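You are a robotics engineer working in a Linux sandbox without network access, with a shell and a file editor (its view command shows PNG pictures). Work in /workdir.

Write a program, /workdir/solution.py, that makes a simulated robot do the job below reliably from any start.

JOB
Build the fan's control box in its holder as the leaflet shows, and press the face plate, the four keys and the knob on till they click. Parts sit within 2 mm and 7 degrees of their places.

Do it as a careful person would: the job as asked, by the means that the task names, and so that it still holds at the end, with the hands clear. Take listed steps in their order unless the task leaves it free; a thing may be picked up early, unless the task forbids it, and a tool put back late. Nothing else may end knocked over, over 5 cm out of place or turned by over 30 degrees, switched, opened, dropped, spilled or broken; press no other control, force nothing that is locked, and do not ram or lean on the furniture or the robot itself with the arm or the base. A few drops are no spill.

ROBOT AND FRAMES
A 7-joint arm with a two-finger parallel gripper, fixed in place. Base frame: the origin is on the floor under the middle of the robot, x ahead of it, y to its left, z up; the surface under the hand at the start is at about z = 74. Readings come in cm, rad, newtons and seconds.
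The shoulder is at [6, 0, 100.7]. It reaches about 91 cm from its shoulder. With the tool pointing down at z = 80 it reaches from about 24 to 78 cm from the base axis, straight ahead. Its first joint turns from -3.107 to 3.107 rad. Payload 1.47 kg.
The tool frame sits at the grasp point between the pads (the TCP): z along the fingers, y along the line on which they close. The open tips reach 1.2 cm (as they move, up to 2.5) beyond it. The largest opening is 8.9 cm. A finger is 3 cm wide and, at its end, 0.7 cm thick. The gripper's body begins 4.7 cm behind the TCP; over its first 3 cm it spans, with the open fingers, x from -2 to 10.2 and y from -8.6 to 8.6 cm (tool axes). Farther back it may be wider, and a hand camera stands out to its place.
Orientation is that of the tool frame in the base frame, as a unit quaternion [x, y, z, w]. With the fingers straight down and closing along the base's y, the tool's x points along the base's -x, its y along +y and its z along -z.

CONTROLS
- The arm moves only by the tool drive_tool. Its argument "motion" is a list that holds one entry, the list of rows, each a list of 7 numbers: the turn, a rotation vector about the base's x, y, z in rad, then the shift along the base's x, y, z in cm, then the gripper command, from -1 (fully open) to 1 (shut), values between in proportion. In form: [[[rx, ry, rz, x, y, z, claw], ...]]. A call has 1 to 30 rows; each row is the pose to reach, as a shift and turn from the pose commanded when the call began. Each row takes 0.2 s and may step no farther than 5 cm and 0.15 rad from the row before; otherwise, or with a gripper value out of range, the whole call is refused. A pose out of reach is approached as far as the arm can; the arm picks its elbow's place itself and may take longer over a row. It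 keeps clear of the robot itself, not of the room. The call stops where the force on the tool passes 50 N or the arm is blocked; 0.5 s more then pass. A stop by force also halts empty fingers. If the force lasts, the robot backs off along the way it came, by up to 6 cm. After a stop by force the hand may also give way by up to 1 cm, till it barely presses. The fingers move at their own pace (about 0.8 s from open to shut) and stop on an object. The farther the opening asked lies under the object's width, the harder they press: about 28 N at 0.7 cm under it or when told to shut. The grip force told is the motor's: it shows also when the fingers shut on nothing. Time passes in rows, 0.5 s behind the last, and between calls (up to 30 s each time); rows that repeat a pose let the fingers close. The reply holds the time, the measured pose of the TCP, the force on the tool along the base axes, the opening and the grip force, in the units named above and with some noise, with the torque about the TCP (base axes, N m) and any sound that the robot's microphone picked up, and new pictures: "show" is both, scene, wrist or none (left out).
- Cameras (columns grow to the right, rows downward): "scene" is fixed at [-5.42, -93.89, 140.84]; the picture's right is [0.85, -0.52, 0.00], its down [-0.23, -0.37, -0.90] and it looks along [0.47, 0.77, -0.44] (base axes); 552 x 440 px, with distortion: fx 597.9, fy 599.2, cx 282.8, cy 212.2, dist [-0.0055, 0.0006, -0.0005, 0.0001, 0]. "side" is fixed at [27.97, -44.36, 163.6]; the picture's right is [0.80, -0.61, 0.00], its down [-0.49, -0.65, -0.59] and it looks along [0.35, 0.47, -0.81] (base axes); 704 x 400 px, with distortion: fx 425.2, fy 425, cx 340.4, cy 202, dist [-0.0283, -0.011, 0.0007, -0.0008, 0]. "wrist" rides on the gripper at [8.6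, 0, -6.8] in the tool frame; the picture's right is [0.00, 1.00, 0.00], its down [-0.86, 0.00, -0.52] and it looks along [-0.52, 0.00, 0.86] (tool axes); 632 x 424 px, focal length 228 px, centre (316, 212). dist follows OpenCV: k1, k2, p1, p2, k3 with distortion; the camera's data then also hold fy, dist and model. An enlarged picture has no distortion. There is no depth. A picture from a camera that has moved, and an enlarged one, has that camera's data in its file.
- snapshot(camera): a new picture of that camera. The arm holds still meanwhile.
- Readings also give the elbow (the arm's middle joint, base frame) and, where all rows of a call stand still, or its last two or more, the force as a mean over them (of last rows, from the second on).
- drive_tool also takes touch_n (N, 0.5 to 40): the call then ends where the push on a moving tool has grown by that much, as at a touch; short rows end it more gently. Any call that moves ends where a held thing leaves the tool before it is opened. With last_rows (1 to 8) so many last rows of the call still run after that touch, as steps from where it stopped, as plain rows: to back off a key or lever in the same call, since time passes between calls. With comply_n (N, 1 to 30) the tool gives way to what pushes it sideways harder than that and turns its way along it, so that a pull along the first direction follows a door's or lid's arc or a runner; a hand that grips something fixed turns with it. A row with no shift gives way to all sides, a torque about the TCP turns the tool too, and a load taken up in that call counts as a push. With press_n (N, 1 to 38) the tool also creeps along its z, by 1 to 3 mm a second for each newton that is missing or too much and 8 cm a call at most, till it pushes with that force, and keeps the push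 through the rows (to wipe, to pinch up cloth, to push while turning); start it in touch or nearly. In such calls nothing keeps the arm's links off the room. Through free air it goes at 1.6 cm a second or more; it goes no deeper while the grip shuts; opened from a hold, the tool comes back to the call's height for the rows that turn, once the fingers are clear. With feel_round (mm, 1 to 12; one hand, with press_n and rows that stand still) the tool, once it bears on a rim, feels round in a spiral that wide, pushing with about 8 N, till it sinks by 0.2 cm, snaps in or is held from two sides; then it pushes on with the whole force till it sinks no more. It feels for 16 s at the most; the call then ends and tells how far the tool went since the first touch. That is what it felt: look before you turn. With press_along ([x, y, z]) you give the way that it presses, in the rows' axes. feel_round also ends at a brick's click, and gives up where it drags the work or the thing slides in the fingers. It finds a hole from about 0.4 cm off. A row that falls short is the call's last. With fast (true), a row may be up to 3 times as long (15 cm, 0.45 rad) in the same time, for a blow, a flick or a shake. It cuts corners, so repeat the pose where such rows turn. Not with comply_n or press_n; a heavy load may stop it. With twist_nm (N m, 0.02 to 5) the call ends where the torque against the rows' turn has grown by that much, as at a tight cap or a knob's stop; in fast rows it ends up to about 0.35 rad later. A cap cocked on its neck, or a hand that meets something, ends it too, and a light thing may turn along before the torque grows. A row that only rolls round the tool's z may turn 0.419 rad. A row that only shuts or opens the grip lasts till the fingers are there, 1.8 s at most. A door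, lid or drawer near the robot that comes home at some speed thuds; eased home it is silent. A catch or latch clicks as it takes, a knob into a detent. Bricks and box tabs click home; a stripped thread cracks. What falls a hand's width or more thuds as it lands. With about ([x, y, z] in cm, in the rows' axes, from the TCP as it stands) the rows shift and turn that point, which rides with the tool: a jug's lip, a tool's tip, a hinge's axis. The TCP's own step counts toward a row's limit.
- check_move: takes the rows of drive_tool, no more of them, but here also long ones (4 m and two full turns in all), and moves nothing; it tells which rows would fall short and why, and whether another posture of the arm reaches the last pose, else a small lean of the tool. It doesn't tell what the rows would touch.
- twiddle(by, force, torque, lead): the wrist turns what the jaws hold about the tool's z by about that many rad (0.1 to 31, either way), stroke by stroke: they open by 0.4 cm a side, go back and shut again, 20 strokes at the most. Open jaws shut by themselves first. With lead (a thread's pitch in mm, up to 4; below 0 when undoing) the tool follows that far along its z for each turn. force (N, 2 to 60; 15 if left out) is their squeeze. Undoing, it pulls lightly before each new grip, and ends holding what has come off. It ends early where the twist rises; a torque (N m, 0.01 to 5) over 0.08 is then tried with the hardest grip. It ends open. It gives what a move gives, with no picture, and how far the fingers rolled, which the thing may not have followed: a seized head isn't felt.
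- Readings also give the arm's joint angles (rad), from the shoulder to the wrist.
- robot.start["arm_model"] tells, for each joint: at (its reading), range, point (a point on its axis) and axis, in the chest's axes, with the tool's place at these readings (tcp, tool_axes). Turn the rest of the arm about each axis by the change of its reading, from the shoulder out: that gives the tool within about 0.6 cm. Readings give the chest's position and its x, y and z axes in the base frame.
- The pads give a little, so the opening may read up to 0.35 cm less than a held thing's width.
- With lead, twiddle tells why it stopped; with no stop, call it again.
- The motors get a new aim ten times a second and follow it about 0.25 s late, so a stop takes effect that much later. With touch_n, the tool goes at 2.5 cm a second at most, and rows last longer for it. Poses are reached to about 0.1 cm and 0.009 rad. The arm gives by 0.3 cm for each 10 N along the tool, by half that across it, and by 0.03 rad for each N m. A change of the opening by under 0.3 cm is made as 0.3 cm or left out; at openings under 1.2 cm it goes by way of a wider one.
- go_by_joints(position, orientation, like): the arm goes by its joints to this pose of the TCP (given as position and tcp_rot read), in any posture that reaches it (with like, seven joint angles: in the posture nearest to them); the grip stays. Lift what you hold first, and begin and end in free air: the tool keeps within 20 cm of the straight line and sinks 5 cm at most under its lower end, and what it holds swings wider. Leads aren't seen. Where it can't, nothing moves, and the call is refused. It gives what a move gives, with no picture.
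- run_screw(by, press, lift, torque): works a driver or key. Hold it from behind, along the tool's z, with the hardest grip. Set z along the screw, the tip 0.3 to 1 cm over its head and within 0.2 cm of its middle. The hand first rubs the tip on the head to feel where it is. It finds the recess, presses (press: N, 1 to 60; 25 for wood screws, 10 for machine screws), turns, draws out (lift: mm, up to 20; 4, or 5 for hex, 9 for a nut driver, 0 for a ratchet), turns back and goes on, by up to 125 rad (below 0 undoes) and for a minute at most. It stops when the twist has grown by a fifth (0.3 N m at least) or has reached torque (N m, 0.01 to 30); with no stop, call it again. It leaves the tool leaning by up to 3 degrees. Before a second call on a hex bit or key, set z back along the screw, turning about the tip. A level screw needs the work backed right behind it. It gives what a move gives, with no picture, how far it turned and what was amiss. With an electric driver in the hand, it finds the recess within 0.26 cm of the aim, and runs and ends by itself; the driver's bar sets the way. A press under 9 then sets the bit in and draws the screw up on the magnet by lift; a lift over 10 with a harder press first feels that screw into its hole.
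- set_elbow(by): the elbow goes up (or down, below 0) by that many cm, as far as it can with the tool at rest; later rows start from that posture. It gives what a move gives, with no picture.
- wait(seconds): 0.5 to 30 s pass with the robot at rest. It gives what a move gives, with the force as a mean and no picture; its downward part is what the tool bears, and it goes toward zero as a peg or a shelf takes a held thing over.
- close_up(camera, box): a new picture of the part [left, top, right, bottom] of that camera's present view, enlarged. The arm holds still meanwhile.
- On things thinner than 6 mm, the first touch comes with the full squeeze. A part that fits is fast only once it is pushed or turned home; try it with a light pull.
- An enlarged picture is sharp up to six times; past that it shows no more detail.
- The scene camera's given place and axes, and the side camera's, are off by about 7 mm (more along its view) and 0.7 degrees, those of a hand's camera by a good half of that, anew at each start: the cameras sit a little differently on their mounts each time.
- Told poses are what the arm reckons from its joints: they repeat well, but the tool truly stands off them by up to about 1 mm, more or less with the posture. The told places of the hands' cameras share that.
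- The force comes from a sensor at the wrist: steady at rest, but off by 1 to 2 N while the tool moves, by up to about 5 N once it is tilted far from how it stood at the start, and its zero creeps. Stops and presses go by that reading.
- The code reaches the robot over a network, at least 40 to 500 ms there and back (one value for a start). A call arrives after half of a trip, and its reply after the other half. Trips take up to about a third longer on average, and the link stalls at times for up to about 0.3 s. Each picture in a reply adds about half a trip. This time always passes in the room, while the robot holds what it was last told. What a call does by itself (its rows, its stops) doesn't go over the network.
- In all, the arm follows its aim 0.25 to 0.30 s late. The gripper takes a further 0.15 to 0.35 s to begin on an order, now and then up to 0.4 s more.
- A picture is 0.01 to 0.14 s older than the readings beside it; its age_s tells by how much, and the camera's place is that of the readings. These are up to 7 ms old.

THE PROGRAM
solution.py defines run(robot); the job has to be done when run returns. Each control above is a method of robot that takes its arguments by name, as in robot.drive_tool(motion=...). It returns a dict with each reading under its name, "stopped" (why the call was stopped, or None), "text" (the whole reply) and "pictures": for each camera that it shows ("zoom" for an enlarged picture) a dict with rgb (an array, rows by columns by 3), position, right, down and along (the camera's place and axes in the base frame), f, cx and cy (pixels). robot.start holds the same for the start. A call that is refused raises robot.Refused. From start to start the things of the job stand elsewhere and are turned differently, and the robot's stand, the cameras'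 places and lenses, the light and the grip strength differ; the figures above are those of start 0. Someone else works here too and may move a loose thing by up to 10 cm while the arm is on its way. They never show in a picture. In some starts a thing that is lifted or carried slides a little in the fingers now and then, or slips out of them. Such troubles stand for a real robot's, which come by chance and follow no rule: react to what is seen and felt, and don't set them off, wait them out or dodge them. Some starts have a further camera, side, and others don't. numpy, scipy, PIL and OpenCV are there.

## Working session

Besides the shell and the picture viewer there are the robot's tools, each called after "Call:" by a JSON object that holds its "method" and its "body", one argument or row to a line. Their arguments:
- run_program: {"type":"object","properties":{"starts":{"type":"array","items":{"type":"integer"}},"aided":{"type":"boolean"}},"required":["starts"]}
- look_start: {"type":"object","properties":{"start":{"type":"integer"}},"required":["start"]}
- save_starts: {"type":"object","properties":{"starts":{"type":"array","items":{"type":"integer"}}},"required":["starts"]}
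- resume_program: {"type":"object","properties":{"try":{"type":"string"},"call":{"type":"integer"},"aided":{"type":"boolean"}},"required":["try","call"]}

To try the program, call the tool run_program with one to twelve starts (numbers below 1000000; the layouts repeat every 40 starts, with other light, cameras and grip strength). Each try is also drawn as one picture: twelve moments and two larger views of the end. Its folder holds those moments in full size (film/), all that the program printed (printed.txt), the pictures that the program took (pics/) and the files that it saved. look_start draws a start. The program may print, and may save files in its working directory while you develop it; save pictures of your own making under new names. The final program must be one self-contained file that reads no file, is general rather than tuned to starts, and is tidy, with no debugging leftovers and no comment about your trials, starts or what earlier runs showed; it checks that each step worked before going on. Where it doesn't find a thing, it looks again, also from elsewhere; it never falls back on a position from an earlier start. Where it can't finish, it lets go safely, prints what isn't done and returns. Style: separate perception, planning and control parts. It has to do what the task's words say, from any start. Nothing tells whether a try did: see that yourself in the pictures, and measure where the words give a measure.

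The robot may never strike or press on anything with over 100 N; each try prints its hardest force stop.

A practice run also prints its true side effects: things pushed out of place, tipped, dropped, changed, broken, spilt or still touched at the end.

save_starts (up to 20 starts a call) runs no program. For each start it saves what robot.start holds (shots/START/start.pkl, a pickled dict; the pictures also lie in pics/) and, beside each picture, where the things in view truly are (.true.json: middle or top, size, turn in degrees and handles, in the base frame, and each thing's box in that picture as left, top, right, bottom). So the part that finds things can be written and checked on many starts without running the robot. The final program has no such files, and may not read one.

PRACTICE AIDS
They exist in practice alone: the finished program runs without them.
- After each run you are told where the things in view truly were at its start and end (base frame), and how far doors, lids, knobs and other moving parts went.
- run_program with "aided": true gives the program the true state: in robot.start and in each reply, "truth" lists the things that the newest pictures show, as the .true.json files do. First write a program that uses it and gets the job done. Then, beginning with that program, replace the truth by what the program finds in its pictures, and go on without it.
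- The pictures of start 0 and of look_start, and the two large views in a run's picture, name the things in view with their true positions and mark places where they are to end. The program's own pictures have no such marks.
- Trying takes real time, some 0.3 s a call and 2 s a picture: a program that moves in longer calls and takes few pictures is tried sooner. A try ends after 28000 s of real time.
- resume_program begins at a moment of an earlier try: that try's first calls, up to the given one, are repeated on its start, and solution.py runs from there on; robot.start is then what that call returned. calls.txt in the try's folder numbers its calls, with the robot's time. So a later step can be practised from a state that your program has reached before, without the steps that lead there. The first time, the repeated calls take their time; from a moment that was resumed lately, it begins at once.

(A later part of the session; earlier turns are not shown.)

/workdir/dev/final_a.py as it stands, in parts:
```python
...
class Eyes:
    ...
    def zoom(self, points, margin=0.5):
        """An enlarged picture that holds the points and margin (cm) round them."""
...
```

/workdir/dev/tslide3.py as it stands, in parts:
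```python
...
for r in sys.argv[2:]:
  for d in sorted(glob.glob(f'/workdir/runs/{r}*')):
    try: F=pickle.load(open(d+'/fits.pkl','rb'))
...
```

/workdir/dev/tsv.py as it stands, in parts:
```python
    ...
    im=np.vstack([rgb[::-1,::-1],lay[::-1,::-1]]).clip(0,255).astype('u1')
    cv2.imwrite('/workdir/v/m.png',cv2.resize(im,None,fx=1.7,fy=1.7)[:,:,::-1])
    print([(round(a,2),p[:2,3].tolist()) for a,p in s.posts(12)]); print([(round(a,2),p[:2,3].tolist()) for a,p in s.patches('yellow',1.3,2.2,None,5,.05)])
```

Call:
{"method": "run_program", "body": {
  "starts": [20,21,22,23,24],
  "aided": false
}}

```text
start 20: the program ran to its end; ended at 1034 s after 599 calls; force stops 0; side effects: none; picture: runs/039_start20/film.png
truly, at the start (base frame, cm): cream switch case middle [49.2, 47.7, 74.8], turned -42.0 degrees; black key stem middle [63.8, 30.0, 76.0], turned -163.0 degrees; black key stem middle [38.7, 20.3, 76.0], turned -168.0 degrees; black key stem middle [70.5, 8.8, 76.0], turned 108.0 degrees; black key stem middle [61.0, -0.2, 76.0], turned -54.0 degrees; orange pilot lamp middle [50.3, 16.2, 75.7], turned 154.0 degrees; steel latch bar middle [65.3, 8.3, 74.2], turned -78.0 degrees; copper speed contact middle [58.5, 6.0, 75.5], turned -90.0 degrees; copper speed contact middle [58.5, 3.0, 75.5], turned -90.0 degrees; copper speed contact middle [58.5, 0.0, 75.5], turned -90.0 degrees; brass contact rail middle [58.5, -7.3, 75.5], turned -90.0 degrees; clockwork timer middle [70.9, 24.3, 76.1], turned -24.0 degrees; grey face plate middle [63.9, 47.9, 74.8], turned -84.0 degrees; red push key middle [74.1, 6.7, 74.7], turned 83.0 degrees; white push key middle [38.7, 7.0, 74.7], turned -63.0 degrees; yellow push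 key middle [43.7, 8.6, 74.7], turned -104.0 degrees
truly, at the end (base frame, cm): cream switch case middle [56.1, 23.0, 75.8], turned -90.0 degrees; black key stem middle [56.0, 24.8, 77.4], turned -90.0 degrees; black key stem middle [56.0, 22.4, 77.4], turned -91.0 degrees; black key stem middle [56.0, 27.2, 77.4], turned -180.0 degrees; black key stem middle [56.0, 29.6, 77.4], turned -91.0 degrees; orange pilot lamp middle [56.1, 20.5, 77.1], turned -115.0 degrees; steel latch bar middle [56.0, 26.0, 76.8], turned -90.0 degrees; copper speed contact middle [54.3, 22.4, 76.5], turned -90.0 degrees; copper speed contact middle [54.3, 24.8, 76.5], turned -90.0 degrees; copper speed contact middle [54.3, 27.2, 76.5], turned -90.0 degrees; brass contact rail middle [57.8, 25.9, 76.5], turned 90.0 degrees; clockwork timer middle [56.1, 17.2, 77.4], turned 34.0 degrees; grey face plate middle [56.1, 23.0, 77.5], turned -90.0 degrees; red push key middle [56.1, 29.6, 79.4], turned -90.0 degrees; white push key middle [56.1, 27.2, 79.4], turned 90.0 degrees; yellow push key middle [56.1, 24.8, 79.4], turned -90.0 degrees

start 21: the program ran to its end; ended at 3417 s after 1537 calls; force stops 0; side effects: none; picture: runs/039_start21/film.png
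truly, at the start (base frame, cm): cream switch case middle [47.4, 24.2, 74.8], turned -138.0 degrees; black key stem middle [66.1, 1.7, 76.0], turned -88.0 degrees; black key stem middle [74.5, -20.6, 76.0], turned -176.0 degrees; black key stem middle [46.0, -31.7, 76.0], turned 30.0 degrees; black key stem middle [52.2, -21.9, 76.0], turned -13.0 degrees; orange pilot lamp middle [84.9, -33.7, 75.7], turned 1.0 degrees; steel latch bar middle [73.7, -11.5, 74.7], turned -90.0 degrees; copper speed contact middle [63.5, -19.0, 75.5], turned -90.0 degrees; copper speed contact middle [63.5, -22.0, 75.5], turned -90.0 degrees; copper speed contact middle [63.5, -25.0, 75.5], turned -90.0 degrees; brass contact rail middle [63.5, -32.3, 75.5], turned -90.0 degrees; clockwork timer middle [72.0, 5.1, 76.1], turned -143.0 degrees; grey face plate middle [70.5, 25.2, 74.8], turned -82.0 degrees; red push key middle [48.7, -25.5, 74.7], turned 108.0 degrees; white push key middle [68.9, -5.6, 74.7], turned 173.0 degrees; yellow push key middle [40.2, -6.3, 74.7], turned 118.0 degrees
truly, at the end (base frame, cm): cream switch case middle [61.1, -2.0, 75.8], turned -90.0 degrees; black key stem middle [61.1, 2.2, 77.4], turned 0.0 degrees; black key stem middle [61.0, 4.6, 77.4], turned 0.0 degrees; black key stem middle [61.0, -2.6, 77.4], turned -179.0 degrees; black key stem middle [61.1, -0.2, 77.4], turned 90.0 degrees; orange pilot lamp middle [61.1, -4.5, 77.1], turned 76.0 degrees; steel latch bar middle [61.0, 1.0, 76.8], turned -90.0 degrees; copper speed contact middle [59.2, -2.6, 76.5], turned -90.0 degrees; copper speed contact middle [59.3, -0.2, 76.5], turned -90.0 degrees; copper speed contact middle [59.3, 2.2, 76.5], turned -90.0 degrees; brass contact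 rail middle [62.8, 1.0, 76.5], turned -90.0 degrees; clockwork timer middle [61.1, -7.8, 77.4], turned -12.0 degrees; grey face plate middle [61.1, -2.0, 77.5], turned -89.0 degrees; red push key middle [61.0, 4.6, 79.4], turned -89.0 degrees; white push key middle [61.0, 2.2, 79.4], turned -90.0 degrees; yellow push key middle [61.0, -0.2, 79.4], turned -89.0 degrees

start 22: the program ran to its end; ended at 1304 s after 663 calls; force stops 0; side effects: none; picture: runs/039_start22/film.png
truly, at the start (base frame, cm): cream switch case middle [46.6, 27.4, 74.8], turned -30.0 degrees; black key stem middle [81.6, 5.0, 76.0], turned 108.0 degrees; black key stem middle [65.7, -44.2, 76.0], turned 55.0 degrees; black key stem middle [51.5, 0.1, 76.0], turned 96.0 degrees; black key stem middle [69.1, -25.0, 76.0], turned 123.0 degrees; orange pilot lamp middle [59.5, -24.5, 75.7], turned 141.0 degrees; steel latch bar middle [69.1, -3.5, 74.2], turned -89.0 degrees; copper speed contact middle [63.5, -19.0, 75.5], turned -90.0 degrees; copper speed contact middle [63.5, -22.0, 75.5], turned -90.0 degrees; copper speed contact middle [63.5, -25.0, 75.5], turned -90.0 degrees; brass contact rail middle [63.5, -32.3, 75.5], turned -90.0 degrees; clockwork timer middle [77.2, -1.6, 76.1], turned -87.0 degrees; grey face plate middle [63.7, 24.4, 74.8], turned -74.0 degrees; red push key middle [68.4, -29.7, 74.7], turned 119.0 degrees; white push key middle [69.6, 5.2, 74.7], turned -26.0 degrees; yellow push key middle [77.2, -19.9, 74.7], turned 108.0 degrees
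truly, at the end (base frame, cm): cream switch case middle [61.1, -2.0, 75.8], turned -90.0 degrees; black key stem middle [61.1, 4.6, 77.4], turned 180.0 degrees; black key stem middle [61.1, -0.2, 77.4], turned 180.0 degrees; black key stem middle [61.1, -2.6, 77.4], turned 179.0 degrees; black key stem middle [61.0, 2.2, 77.4], turned 178.0 degrees; orange pilot lamp middle [61.1, -4.5, 77.1], turned -100.0 degrees; steel latch bar middle [61.1, 1.0, 76.8], turned 89.0 degrees; copper speed contact middle [59.3, -2.6, 76.5], turned -90.0 degrees; copper speed contact middle [59.3, -0.2, 76.5], turned -90.0 degrees; copper speed contact middle [59.3, 2.2, 76.5], turned -90.0 degrees; brass contact rail middle [62.8, 1.0, 76.5], turned 90.0 degrees; clockwork timer middle [61.1, -7.8, 77.4], turned 0.0 degrees; grey face plate middle [61.1, -2.0, 77.5], turned -90.0 degrees; red push key middle [61.1, 4.6, 79.4], turned -90.0 degrees; white push key middle [61.1, 2.2, 79.4], turned 90.0 degrees; yellow push key middle [61.1, -0.2, 79.4], turned 90.0 degrees

start 23: the program ran to its end; ended at 1200 s after 631 calls; force stops 0; side effects: none; picture: runs/039_start23/film.png
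truly, at the start (base frame, cm): cream switch case middle [58.5, 38.5, 74.8], turned 85.0 degrees; black key stem middle [51.5, -20.0, 76.0], turned -75.0 degrees; black key stem middle [60.5, 22.1, 76.0], turned -168.0 degrees; black key stem middle [68.9, 11.0, 76.0], turned 146.0 degrees; black key stem middle [72.2, -17.3, 76.0], turned -115.0 degrees; orange pilot lamp middle [77.1, -15.1, 75.7], turned -32.0 degrees; steel latch bar middle [69.1, -2.9, 74.2], turned -87.0 degrees; copper speed contact middle [63.5, -9.0, 75.5], turned -90.0 degrees; copper speed contact middle [63.5, -12.0, 75.5], turned -90.0 degrees; copper speed contact middle [63.5, -15.0, 75.5], turned -90.0 degrees; brass contact rail middle [63.5, -22.3, 75.5], turned -90.0 degrees; clockwork timer middle [67.0, 24.7, 76.1], turned 33.0 degrees; grey face plate middle [75.5, 39.2, 74.8], turned 162.0 degrees; red push key middle [49.6, -10.9, 74.7], turned -30.0 degrees; white push key middle [63.9, -35.5, 74.7], turned 61.0 degrees; yellow push key middle [71.1, -11.9, 74.7], turned 107.0 degrees
truly, at the end (base frame, cm): cream switch case middle [61.1, 8.0, 75.8], turned -90.0 degrees; black key stem middle [61.1, 7.4, 77.4], turned -1.0 degrees; black key stem middle [61.1, 14.6, 77.4], turned -90.0 degrees; black key stem middle [61.1, 9.8, 77.4], turned -91.0 degrees; black key stem middle [61.1, 12.2, 77.4], turned 0.0 degrees; orange pilot lamp middle [61.1, 5.5, 77.1], turned 63.0 degrees; steel latch bar middle [61.0, 11.0, 76.8], turned 89.0 degrees; copper speed contact middle [59.2, 7.4, 76.5], turned -90.0 degrees; copper speed contact middle [59.3, 9.8, 76.5], turned -90.0 degrees; copper speed contact middle [59.3, 12.2, 76.5], turned -90.0 degrees; brass contact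 rail middle [62.9, 11.0, 76.5], turned 90.0 degrees; clockwork timer middle [61.1, 2.2, 77.4], turned 93.0 degrees; grey face plate middle [61.1, 8.0, 77.5], turned -90.0 degrees; red push key middle [61.1, 14.6, 79.4], turned 90.0 degrees; white push key middle [61.1, 12.2, 79.4], turned -90.0 degrees; yellow push key middle [61.1, 9.8, 79.4], turned -91.0 degrees

start 24: the program ran to its end; ended at 966 s after 551 calls; force stops 0; side effects: none; picture: runs/039_start24/film.png
truly, at the start (base frame, cm): cream switch case middle [41.1, 24.5, 74.8], turned -103.0 degrees; black key stem middle [50.9, -9.9, 76.0], turned -180.0 degrees; black key stem middle [61.5, -14.4, 76.0], turned -16.0 degrees; black key stem middle [65.1, 2.8, 76.0], turned 62.0 degrees; black key stem middle [62.4, -34.0, 76.0], turned 75.0 degrees; orange pilot lamp middle [69.6, -30.1, 75.7], turned -3.0 degrees; steel latch bar middle [72.1, 4.1, 74.2], turned -98.0 degrees; copper speed contact middle [58.5, -14.0, 75.5], turned -90.0 degrees; copper speed contact middle [58.5, -17.0, 75.5], turned -90.0 degrees; copper speed contact middle [58.5, -20.0, 75.5], turned -90.0 degrees; brass contact rail middle [58.5, -27.3, 75.5], turned -90.0 degrees; clockwork timer middle [41.1, -4.9, 76.1], turned -47.0 degrees; grey face plate middle [65.8, 24.6, 74.8], turned 147.0 degrees; red push key middle [65.5, -12.4, 74.7], turned -39.0 degrees; white push key middle [67.0, -18.7, 74.7], turned 12.0 degrees; yellow push key middle [71.5, -23.6, 74.7], turned 7.0 degrees
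truly, at the end (base frame, cm): cream switch case middle [56.1, 2.9, 75.8], turned -90.0 degrees; black key stem middle [56.1, 9.6, 77.4], turned -90.0 degrees; black key stem middle [56.1, 7.1, 77.4], turned 90.0 degrees; black key stem middle [56.0, 2.3, 77.4], turned -180.0 degrees; black key stem middle [56.1, 4.7, 77.4], turned 180.0 degrees; orange pilot lamp middle [56.1, 0.5, 77.1], turned 121.0 degrees; steel latch bar middle [56.1, 5.9, 76.8], turned -91.0 degrees; copper speed contact middle [54.3, 2.3, 76.5], turned -90.0 degrees; copper speed contact middle [54.3, 4.7, 76.5], turned -90.0 degrees; copper speed contact middle [54.3, 7.2, 76.5], turned -90.0 degrees; brass contact rail middle [57.9, 6.0, 76.5], turned 90.0 degrees; clockwork timer middle [56.2, -2.9, 77.4], turned 45.0 degrees; grey face plate middle [56.1, 2.9, 77.5], turned -90.0 degrees; red push key middle [56.0, 9.5, 79.4], turned 90.0 degrees; white push key middle [56.0, 7.1, 79.4], turned 90.0 degrees; yellow push key middle [56.1, 4.7, 79.4], turned 90.0 degrees
```

```bash
cd /workdir; ls runs/039_start20 runs/039_start20/film; cat runs/039_start2*/printed.txt; head -c 1500 runs/039_start21/calls.txt; cat > dev/ends.py <<'E'
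"""ends.py RUN...: the last two enlarged pictures of each try (knob check) and the end view -> v/m.png"""
import sys,glob,cv2,numpy as np
rows=[]
for r in sys.argv[1:]:
  for d in sorted(glob.glob(f'/workdir/runs/{r}*')):
    im=cv2.imread(d+'/film.png'); a=im[600:1000,:640][60:340,180:520]; b=cv2.resize(im[600:1000,640:],(448,280))
    z=sorted(glob.glob(d+'/pics/*zoom.png'),key=lambda x:int(x.split('/')[-1].split('_')[0]))[-1]
    row=np.hstack([a,b,cv2.resize(cv2.imread(z),(417,280))]); cv2.putText(row,d.split('/')[-1],(5,20),0,.6,(0,255,255),2); rows.append(row)
cv2.imwrite('/workdir/v/m.png',np.vstack(rows))
E
python3 dev/ends.py 039
```

```text
runs/039_start20:
calls.txt
film
film.png
pics
printed.txt
solution.py

runs/039_start20/film:
00_0s.png
01_38s.png
02_78s.png
03_133s.png
04_186s.png
05_259s.png
06_358s.png
07_493s.png
08_642s.png
09_793s.png
10_928s.png
11_1034s.png
1 3.5 s go_by_joints
2 5.4 s drive_tool
3 9.1 s drive_tool
4 9.2 s snapshot
5 12.4 s drive_tool
6 12.5 s snapshot
7 15.7 s drive_tool
8 15.9 s snapshot
9 19.0 s drive_tool
10 19.2 s snapshot
11 22.3 s drive_tool
12 22.5 s snapshot
13 25.8 s drive_tool
14 26.0 s snapshot
15 29.2 s drive_tool
16 29.3 s snapshot
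17 32.5 s drive_tool
18 32.6 s snapshot
19 35.8 s drive_tool
20 35.9 s snapshot
21 42.4 s drive_tool
22 42.5 s close_up
23 48.2 s drive_tool
24 48.4 s close_up
25 53.7 s drive_tool
26 53.9 s close_up
27 59.3 s drive_tool
28 59.4 s close_up
29 65.7 s drive_tool
30 65.9 s close_up
31 68.3 s drive_tool
32 68.5 s close_up
33 70.0 s drive_tool
34 70.2 s close_up
35 75.8 s drive_tool
36 76.0 s close_up
37 78.3 s drive_tool
38 78.5 s close_up
39 83.5 s drive_tool
40 83.7 s close_up
41 87.5 s drive_tool
42 89.7 s go_by_joints
43 92.8 s drive_tool
44 92.9 s close_up
45 96.2 s drive_tool
46 96.3 s close_up
47 99.6 s drive_tool
48 99.8 s close_up
49 104.8 s drive_tool
50 105.0 s close_up
51 109.8 s drive_tool
52 109.9 s close_up
53 112.3 s drive_tool
54 112.5 s close_up
55 123.3 s drive_tool
56 123.4 s close_up
57 126.8 s drive_tool
58 126.9 s close_up
59 129.5 s drive_tool
60 129.7 s close_up
61 133.2 s drive_tool
62 133.4 s close_up
63 136.8 s drive_tool
64 136.9 s close_up
65 139.4 s drive_tool
66 139.5 s close_up
67 142.0 s drive_tool
68 142.2 s close_up
69 145.3 s drive_tool
70 145.5 s close_up
71 148.7 s drive_tool
72 148.8 s close_up
73 153.0 s drive_tool
74 153.2 s close_up
```

View /workdir/v/m.png

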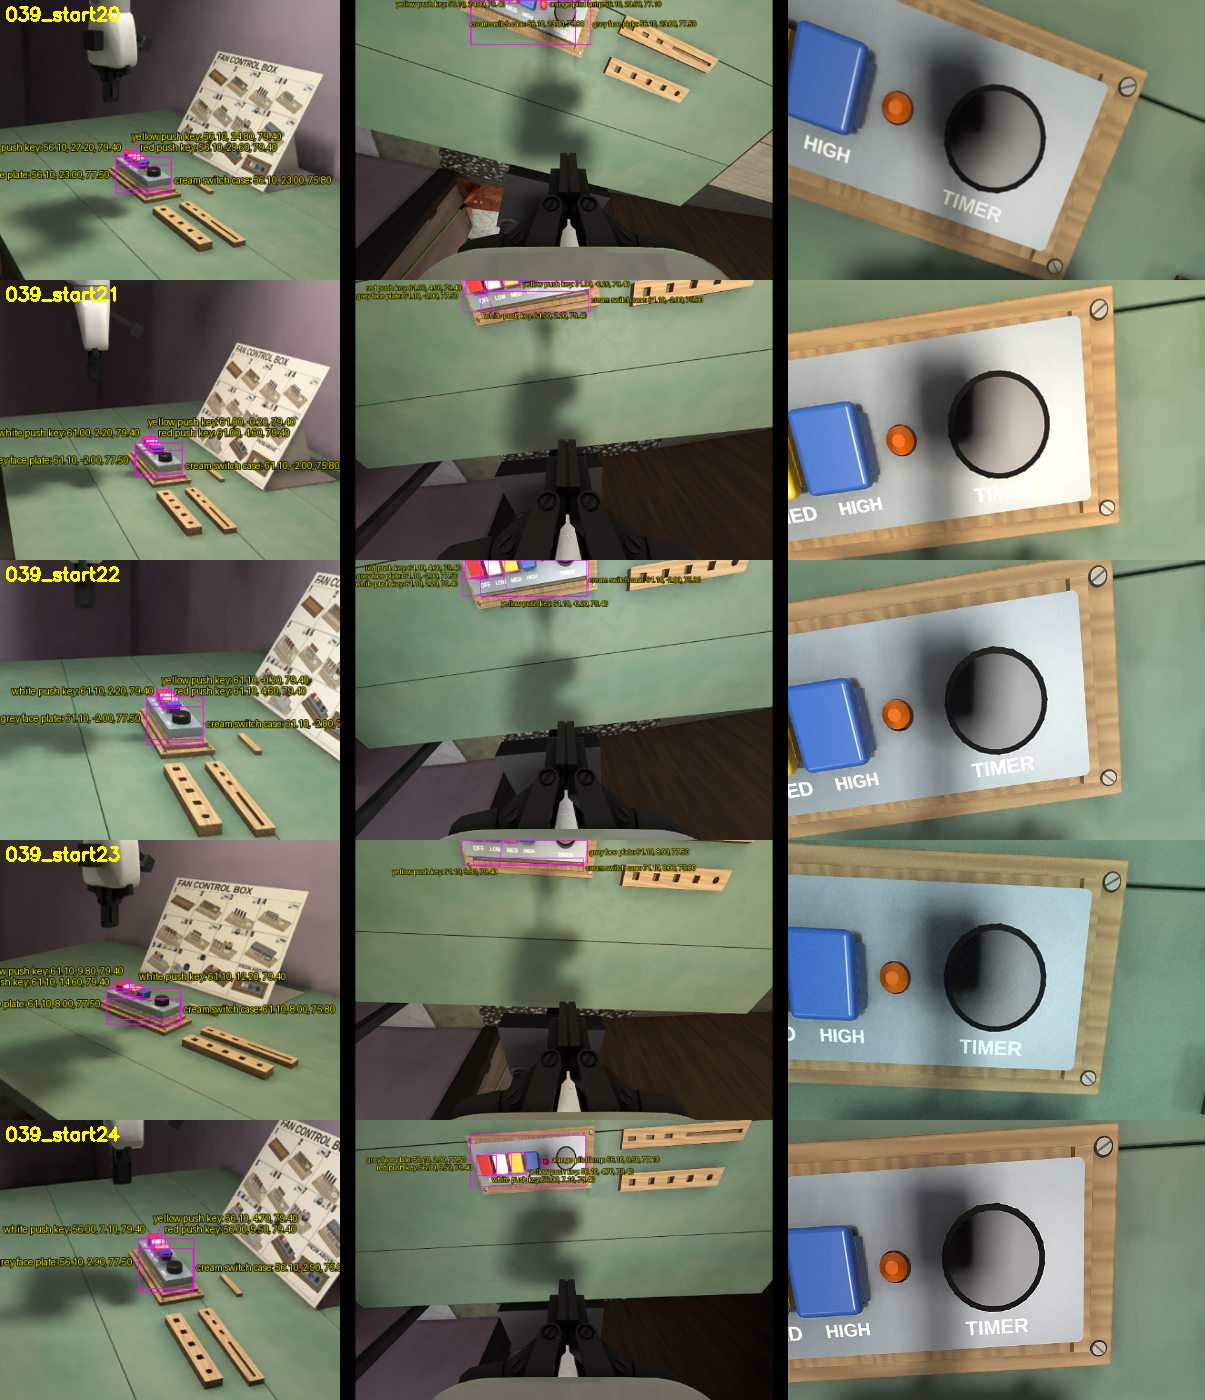

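```bash
cd /workdir && md5sum solution.py dev/final_a.py && ls runs | tail -8 && ls runs/039_start21 && wc -l runs/039_start2*/calls.txt && cat runs/039_start2*/printed.txt
```

```text
a7bc9e49098188724ff01d846f0eac4a  solution.py
a7bc9e49098188724ff01d846f0eac4a  dev/final_a.py
038_start56
038_start57
038_start58
039_start20
039_start21
039_start22
039_start23
039_start24
calls.txt
film
film.png
pics
printed.txt
solution.py
  599 runs/039_start20/calls.txt
 1537 runs/039_start21/calls.txt
  663 runs/039_start22/calls.txt
  631 runs/039_start23/calls.txt
  551 runs/039_start24/calls.txt
 3981 total
```

Call:
{"method": "run_program", "body": {
  "starts": [25,26,27,28,29]
}}

```text
start 25: the program ran to its end; ended at 1434 s after 752 calls; force stops 0; side effects: none; picture: runs/040_start25/film.png
truly, at the start (base frame, cm): cream switch case middle [72.6, 13.8, 74.8], turned 8.0 degrees; black key stem middle [76.2, -32.0, 76.0], turned 69.0 degrees; black key stem middle [72.1, -32.1, 76.0], turned 110.0 degrees; black key stem middle [43.2, -34.2, 76.0], turned 46.0 degrees; black key stem middle [39.4, -47.2, 76.0], turned 55.0 degrees; orange pilot lamp middle [43.5, -28.2, 75.7], turned 155.0 degrees; steel latch bar middle [74.3, -19.6, 74.2], turned -77.0 degrees; copper speed contact middle [58.5, -34.0, 75.5], turned -90.0 degrees; copper speed contact middle [58.5, -37.0, 75.5], turned -90.0 degrees; copper speed contact middle [58.5, -40.0, 75.5], turned -90.0 degrees; brass contact rail middle [58.5, -47.3, 75.5], turned -90.0 degrees; clockwork timer middle [39.6, -22.1, 76.1], turned 143.0 degrees; grey face plate middle [58.8, 0.4, 74.8], turned 171.0 degrees; red push key middle [66.2, -43.2, 74.7], turned -168.0 degrees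; white push key middle [44.4, -13.7, 74.7], turned -179.0 degrees; yellow push key middle [67.5, -49.4, 74.7], turned 49.0 degrees
truly, at the end (base frame, cm): cream switch case middle [56.1, -17.0, 75.8], turned -90.0 degrees; black key stem middle [56.1, -10.4, 77.4], turned 90.0 degrees; black key stem middle [56.1, -12.8, 77.4], turned -90.0 degrees; black key stem middle [56.1, -17.6, 77.4], turned 180.0 degrees; black key stem middle [56.1, -15.2, 77.4], turned 179.0 degrees; orange pilot lamp middle [56.1, -19.4, 77.1], turned -78.0 degrees; steel latch bar middle [56.1, -14.0, 76.8], turned 91.0 degrees; copper speed contact middle [54.3, -12.8, 76.5], turned 90.0 degrees; copper speed contact middle [54.3, -17.5, 76.5], turned -90.0 degrees; copper speed contact middle [54.3, -15.2, 76.5], turned -90.0 degrees; brass contact rail middle [57.9, -13.9, 76.5], turned 90.0 degrees; clockwork timer middle [56.1, -22.8, 77.4], turned -95.0 degrees; grey face plate middle [56.1, -17.0, 77.5], turned -90.0 degrees; red push key middle [56.1, -10.4, 79.4], turned -91.0 degrees; white push key middle [56.1, -12.8, 79.5], turned -91.0 degrees; yellow push key middle [56.1, -15.2, 79.5], turned 89.0 degrees

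start 26: the program ran to its end; ended at 1340 s after 693 calls; force stops 0; side effects: none; picture: runs/040_start26/film.png
truly, at the start (base frame, cm): cream switch case middle [38.1, -2.6, 74.8], turned -5.0 degrees; black key stem middle [76.6, -19.7, 76.0], turned -174.0 degrees; black key stem middle [40.6, -19.5, 76.0], turned -53.0 degrees; black key stem middle [68.7, 1.6, 76.0], turned -113.0 degrees; black key stem middle [71.0, -39.8, 76.0], turned -82.0 degrees; orange pilot lamp middle [61.9, -7.4, 75.7], turned 6.0 degrees; steel latch bar middle [67.5, -10.5, 75.1], turned -90.0 degrees; copper speed contact middle [58.5, -19.0, 75.5], turned -90.0 degrees; copper speed contact middle [58.5, -22.0, 75.5], turned -90.0 degrees; copper speed contact middle [58.5, -25.0, 75.5], turned -90.0 degrees; brass contact rail middle [58.5, -32.3, 75.5], turned -90.0 degrees; clockwork timer middle [45.5, 8.4, 76.1], turned -29.0 degrees; grey face plate middle [57.4, 22.8, 74.8], turned -110.0 degrees; red push key middle [66.9, -19.4, 74.7], turned 100.0 degrees; white push key middle [34.0, -29.1, 74.7], turned -6.0 degrees; yellow push key middle [79.4, -38.7, 74.7], turned -67.0 degrees
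truly, at the end (base frame, cm): cream switch case middle [56.0, -2.0, 75.8], turned -90.0 degrees; black key stem middle [56.0, 4.6, 77.4], turned -91.0 degrees; black key stem middle [56.1, -2.6, 77.4], turned 88.0 degrees; black key stem middle [56.0, -0.2, 77.4], turned -2.0 degrees; black key stem middle [56.1, 2.2, 77.4], turned -1.0 degrees; orange pilot lamp middle [56.1, -4.6, 77.1], turned -82.0 degrees; steel latch bar middle [56.1, 0.9, 76.8], turned 90.0 degrees; copper speed contact middle [54.3, -2.6, 76.5], turned -90.0 degrees; copper speed contact middle [54.2, -0.2, 76.5], turned -90.0 degrees; copper speed contact middle [54.2, 2.1, 76.5], turned -90.0 degrees; brass contact rail middle [57.8, 0.9, 76.5], turned 90.0 degrees; clockwork timer middle [56.1, -7.8, 77.4], turned 52.0 degrees; grey face plate middle [56.0, -2.0, 77.5], turned -90.0 degrees; red push key middle [56.1, 4.6, 79.4], turned -91.0 degrees; white push key middle [56.1, 2.1, 79.5], turned 89.0 degrees; yellow push key middle [56.1, -0.2, 79.4], turned 89.0 degrees

start 27: the program ran to its end; ended at 1430 s after 668 calls; force stops 0; side effects: none; picture: runs/040_start27/film.png
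truly, at the start (base frame, cm): cream switch case middle [43.9, 8.7, 74.8], turned 128.0 degrees; black key stem middle [44.8, -31.4, 76.0], turned -2.0 degrees; black key stem middle [42.3, -12.1, 76.0], turned 153.0 degrees; black key stem middle [50.3, -9.3, 76.0], turned 46.0 degrees; black key stem middle [69.3, -1.0, 76.0], turned -86.0 degrees; orange pilot lamp middle [77.6, -27.7, 75.7], turned 173.0 degrees; steel latch bar middle [73.2, -4.2, 74.2], turned -95.0 degrees; copper speed contact middle [63.5, -24.0, 75.5], turned -90.0 degrees; copper speed contact middle [63.5, -27.0, 75.5], turned -90.0 degrees; copper speed contact middle [63.5, -30.0, 75.5], turned -90.0 degrees; brass contact rail middle [63.5, -37.3, 75.5], turned -90.0 degrees; clockwork timer middle [79.7, 11.0, 76.1], turned 102.0 degrees; grey face plate middle [81.5, 23.5, 74.8], turned -28.0 degrees; red push key middle [69.3, -17.5, 74.7], turned 37.0 degrees; white push key middle [72.7, -46.3, 74.7], turned -128.0 degrees; yellow push key middle [49.7, -24.5, 74.7], turned -20.0 degrees
truly, at the end (base frame, cm): cream switch case middle [61.1, -7.1, 75.8], turned -90.0 degrees; black key stem middle [61.0, -7.6, 77.4], turned 90.0 degrees; black key stem middle [61.0, -5.2, 77.4], turned -90.0 degrees; black key stem middle [61.0, -0.4, 77.4], turned 180.0 degrees; black key stem middle [61.0, -2.8, 77.4], turned 0.0 degrees; orange pilot lamp middle [61.0, -9.5, 77.1], turned -55.0 degrees; steel latch bar middle [61.0, -4.1, 76.8], turned -90.0 degrees; copper speed contact middle [59.3, -7.7, 76.5], turned -90.0 degrees; copper speed contact middle [59.3, -5.3, 76.5], turned -90.0 degrees; copper speed contact middle [59.3, -2.8, 76.5], turned -90.0 degrees; brass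 contact rail middle [62.9, -4.0, 76.5], turned 90.0 degrees; clockwork timer middle [61.1, -12.9, 77.4], turned 176.0 degrees; grey face plate middle [61.1, -7.1, 77.5], turned -90.0 degrees; red push key middle [61.1, -0.5, 79.4], turned -91.0 degrees; white push key middle [61.1, -2.9, 79.4], turned 89.0 degrees; yellow push key middle [61.1, -5.3, 79.4], turned 89.0 degrees

start 28: the program ran to its end; ended at 991 s after 469 calls; force stops 0; side effects: none; picture: runs/040_start28/film.png
truly, at the start (base frame, cm): cream switch case middle [53.7, 29.3, 74.8], turned -91.0 degrees; black key stem middle [63.4, -10.3, 76.0], turned 90.0 degrees; black key stem middle [55.0, -39.4, 76.0], turned 88.0 degrees; black key stem middle [63.5, -6.1, 76.0], turned 86.0 degrees; black key stem middle [44.3, -16.0, 76.0], turned 65.0 degrees; orange pilot lamp middle [66.8, -22.4, 75.7], turned 60.0 degrees; steel latch bar middle [67.5, -2.9, 75.1], turned -90.0 degrees; copper speed contact middle [58.5, -14.0, 75.5], turned -90.0 degrees; copper speed contact middle [58.5, -17.0, 75.5], turned -90.0 degrees; copper speed contact middle [58.5, -20.0, 75.5], turned -90.0 degrees; brass contact rail middle [58.5, -27.3, 75.5], turned -90.0 degrees; clockwork timer middle [41.9, 7.3, 76.1], turned -127.0 degrees; grey face plate middle [63.1, 28.8, 74.8], turned -100.0 degrees; red push key middle [68.2, 13.2, 74.7], turned -170.0 degrees; white push key middle [41.4, -2.9, 74.7], turned -38.0 degrees; yellow push key middle [72.0, -8.0, 74.7], turned -1.0 degrees
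truly, at the end (base frame, cm): cream switch case middle [56.1, 3.1, 75.8], turned -90.0 degrees; black key stem middle [56.0, 7.2, 77.4], turned 180.0 degrees; black key stem middle [56.0, 4.8, 77.4], turned -180.0 degrees; black key stem middle [56.0, 9.7, 77.4], turned 180.0 degrees; black key stem middle [56.0, 2.4, 77.4], turned -180.0 degrees; orange pilot lamp middle [56.1, 0.6, 77.1], turned 170.0 degrees; steel latch bar middle [56.0, 6.0, 76.8], turned 90.0 degrees; copper speed contact middle [54.3, 2.5, 76.5], turned -90.0 degrees; copper speed contact middle [54.3, 4.8, 76.5], turned -90.0 degrees; copper speed contact middle [54.3, 7.3, 76.5], turned -90.0 degrees; brass contact rail middle [57.9, 6.1, 76.5], turned 90.0 degrees; clockwork timer middle [56.1, -2.8, 77.4], turned -47.0 degrees; grey face plate middle [56.1, 3.1, 77.5], turned -90.0 degrees; red push key middle [68.2, 13.2, 74.7], turned -170.0 degrees; white push key middle [41.4, -2.9, 74.7], turned -38.0 degrees; yellow push key middle [72.0, -8.0, 74.7], turned -1.0 degrees
Stopped, as the blue key cannot be grasped where it lies.  Not built in: blue key, yellow key, white key, red key, knob

start 29: the program ran to its end; ended at 1089 s after 581 calls; force stops 0; side effects: none; picture: runs/040_start29/film.png
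truly, at the start (base frame, cm): cream switch case middle [57.9, 34.2, 74.8], turned 126.0 degrees; black key stem middle [43.5, -10.0, 76.0], turned -24.0 degrees; black key stem middle [66.4, 4.0, 76.0], turned -161.0 degrees; black key stem middle [48.7, -9.5, 76.0], turned 162.0 degrees; black key stem middle [43.6, -14.0, 76.0], turned 109.0 degrees; orange pilot lamp middle [65.1, -42.6, 75.7], turned -132.0 degrees; steel latch bar middle [68.3, -7.4, 74.2], turned -98.0 degrees; copper speed contact middle [63.5, -14.0, 75.5], turned -90.0 degrees; copper speed contact middle [63.5, -17.0, 75.5], turned -90.0 degrees; copper speed contact middle [63.5, -20.0, 75.5], turned -90.0 degrees; brass contact rail middle [63.5, -27.3, 75.5], turned -90.0 degrees; clockwork timer middle [47.9, -1.6, 76.1], turned -111.0 degrees; grey face plate middle [71.9, 18.1, 74.8], turned -88.0 degrees; red push key middle [56.2, -36.6, 74.7], turned 16.0 degrees; white push key middle [50.1, -32.1, 74.7], turned -78.0 degrees; yellow push key middle [79.2, -12.2, 74.7], turned -56.0 degrees
truly, at the end (base frame, cm): cream switch case middle [61.1, 3.0, 75.8], turned -90.0 degrees; black key stem middle [61.1, 4.8, 77.4], turned 90.0 degrees; black key stem middle [61.1, 7.2, 77.4], turned -90.0 degrees; black key stem middle [61.1, 9.6, 77.4], turned -90.0 degrees; black key stem middle [61.1, 2.4, 77.4], turned -90.0 degrees; orange pilot lamp middle [61.1, 0.5, 77.1], turned -6.0 degrees; steel latch bar middle [61.2, 6.0, 76.8], turned -90.0 degrees; copper speed contact middle [59.3, 2.4, 76.5], turned -90.0 degrees; copper speed contact middle [59.2, 4.8, 76.5], turned -90.0 degrees; brass contact rail middle [62.8, 6.0, 76.5], turned 90.0 degrees; clockwork timer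 middle [61.1, -2.8, 77.4], turned -22.0 degrees; grey face plate middle [61.1, 3.0, 77.5], turned -90.0 degrees; red push key middle [61.1, 9.6, 79.4], turned 89.0 degrees; white push key middle [61.1, 7.2, 79.5], turned 90.0 degrees; yellow push key middle [61.1, 4.8, 79.4], turned 89.0 degrees; blue push key middle [61.1, 2.4, 79.5], turned 89.0 degrees
```

```bash
cd /workdir && python3 dev/ends.py 040 && cat runs/040_start28/printed.txt && tail -30 runs/040_start28/calls.txt | cut -c1-200 && wc -l src/*.py
```

```text
Stopped, as the blue key cannot be grasped where it lies.  Not built in: blue key, yellow key, white key, red key, knob
440 907.5 s drive_tool
441 907.9 s close_up
442 909.6 s drive_tool
443 911.9 s drive_tool
444 914.9 s drive_tool
445 916.4 s drive_tool
446 918.1 s drive_tool
447 919.8 s drive_tool
448 921.7 s drive_tool
449 923.4 s drive_tool
450 926.5 s drive_tool
451 926.9 s snapshot
452 929.5 s drive_tool
453 929.9 s snapshot
454 932.6 s drive_tool
455 932.9 s snapshot
456 936.0 s drive_tool
457 936.3 s close_up
458 940.3 s drive_tool
459 940.7 s close_up
460 944.4 s drive_tool
461 944.8 s close_up
462 959.8 s drive_tool
463 960.1 s close_up
464 964.1 s drive_tool
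465 964.5 s close_up
466 968.8 s drive_tool
467 970.3 s drive_tool
468 970.6 s close_up
469 990.9 s drive_tool
   539 src/10_geometry.py
   288 src/20_fitting.py
   229 src/30_survey.py
   293 src/35_recognising.py
   490 src/40_planning.py
    94 src/50_control.py
   553 src/60_job.py
  2486 total
```

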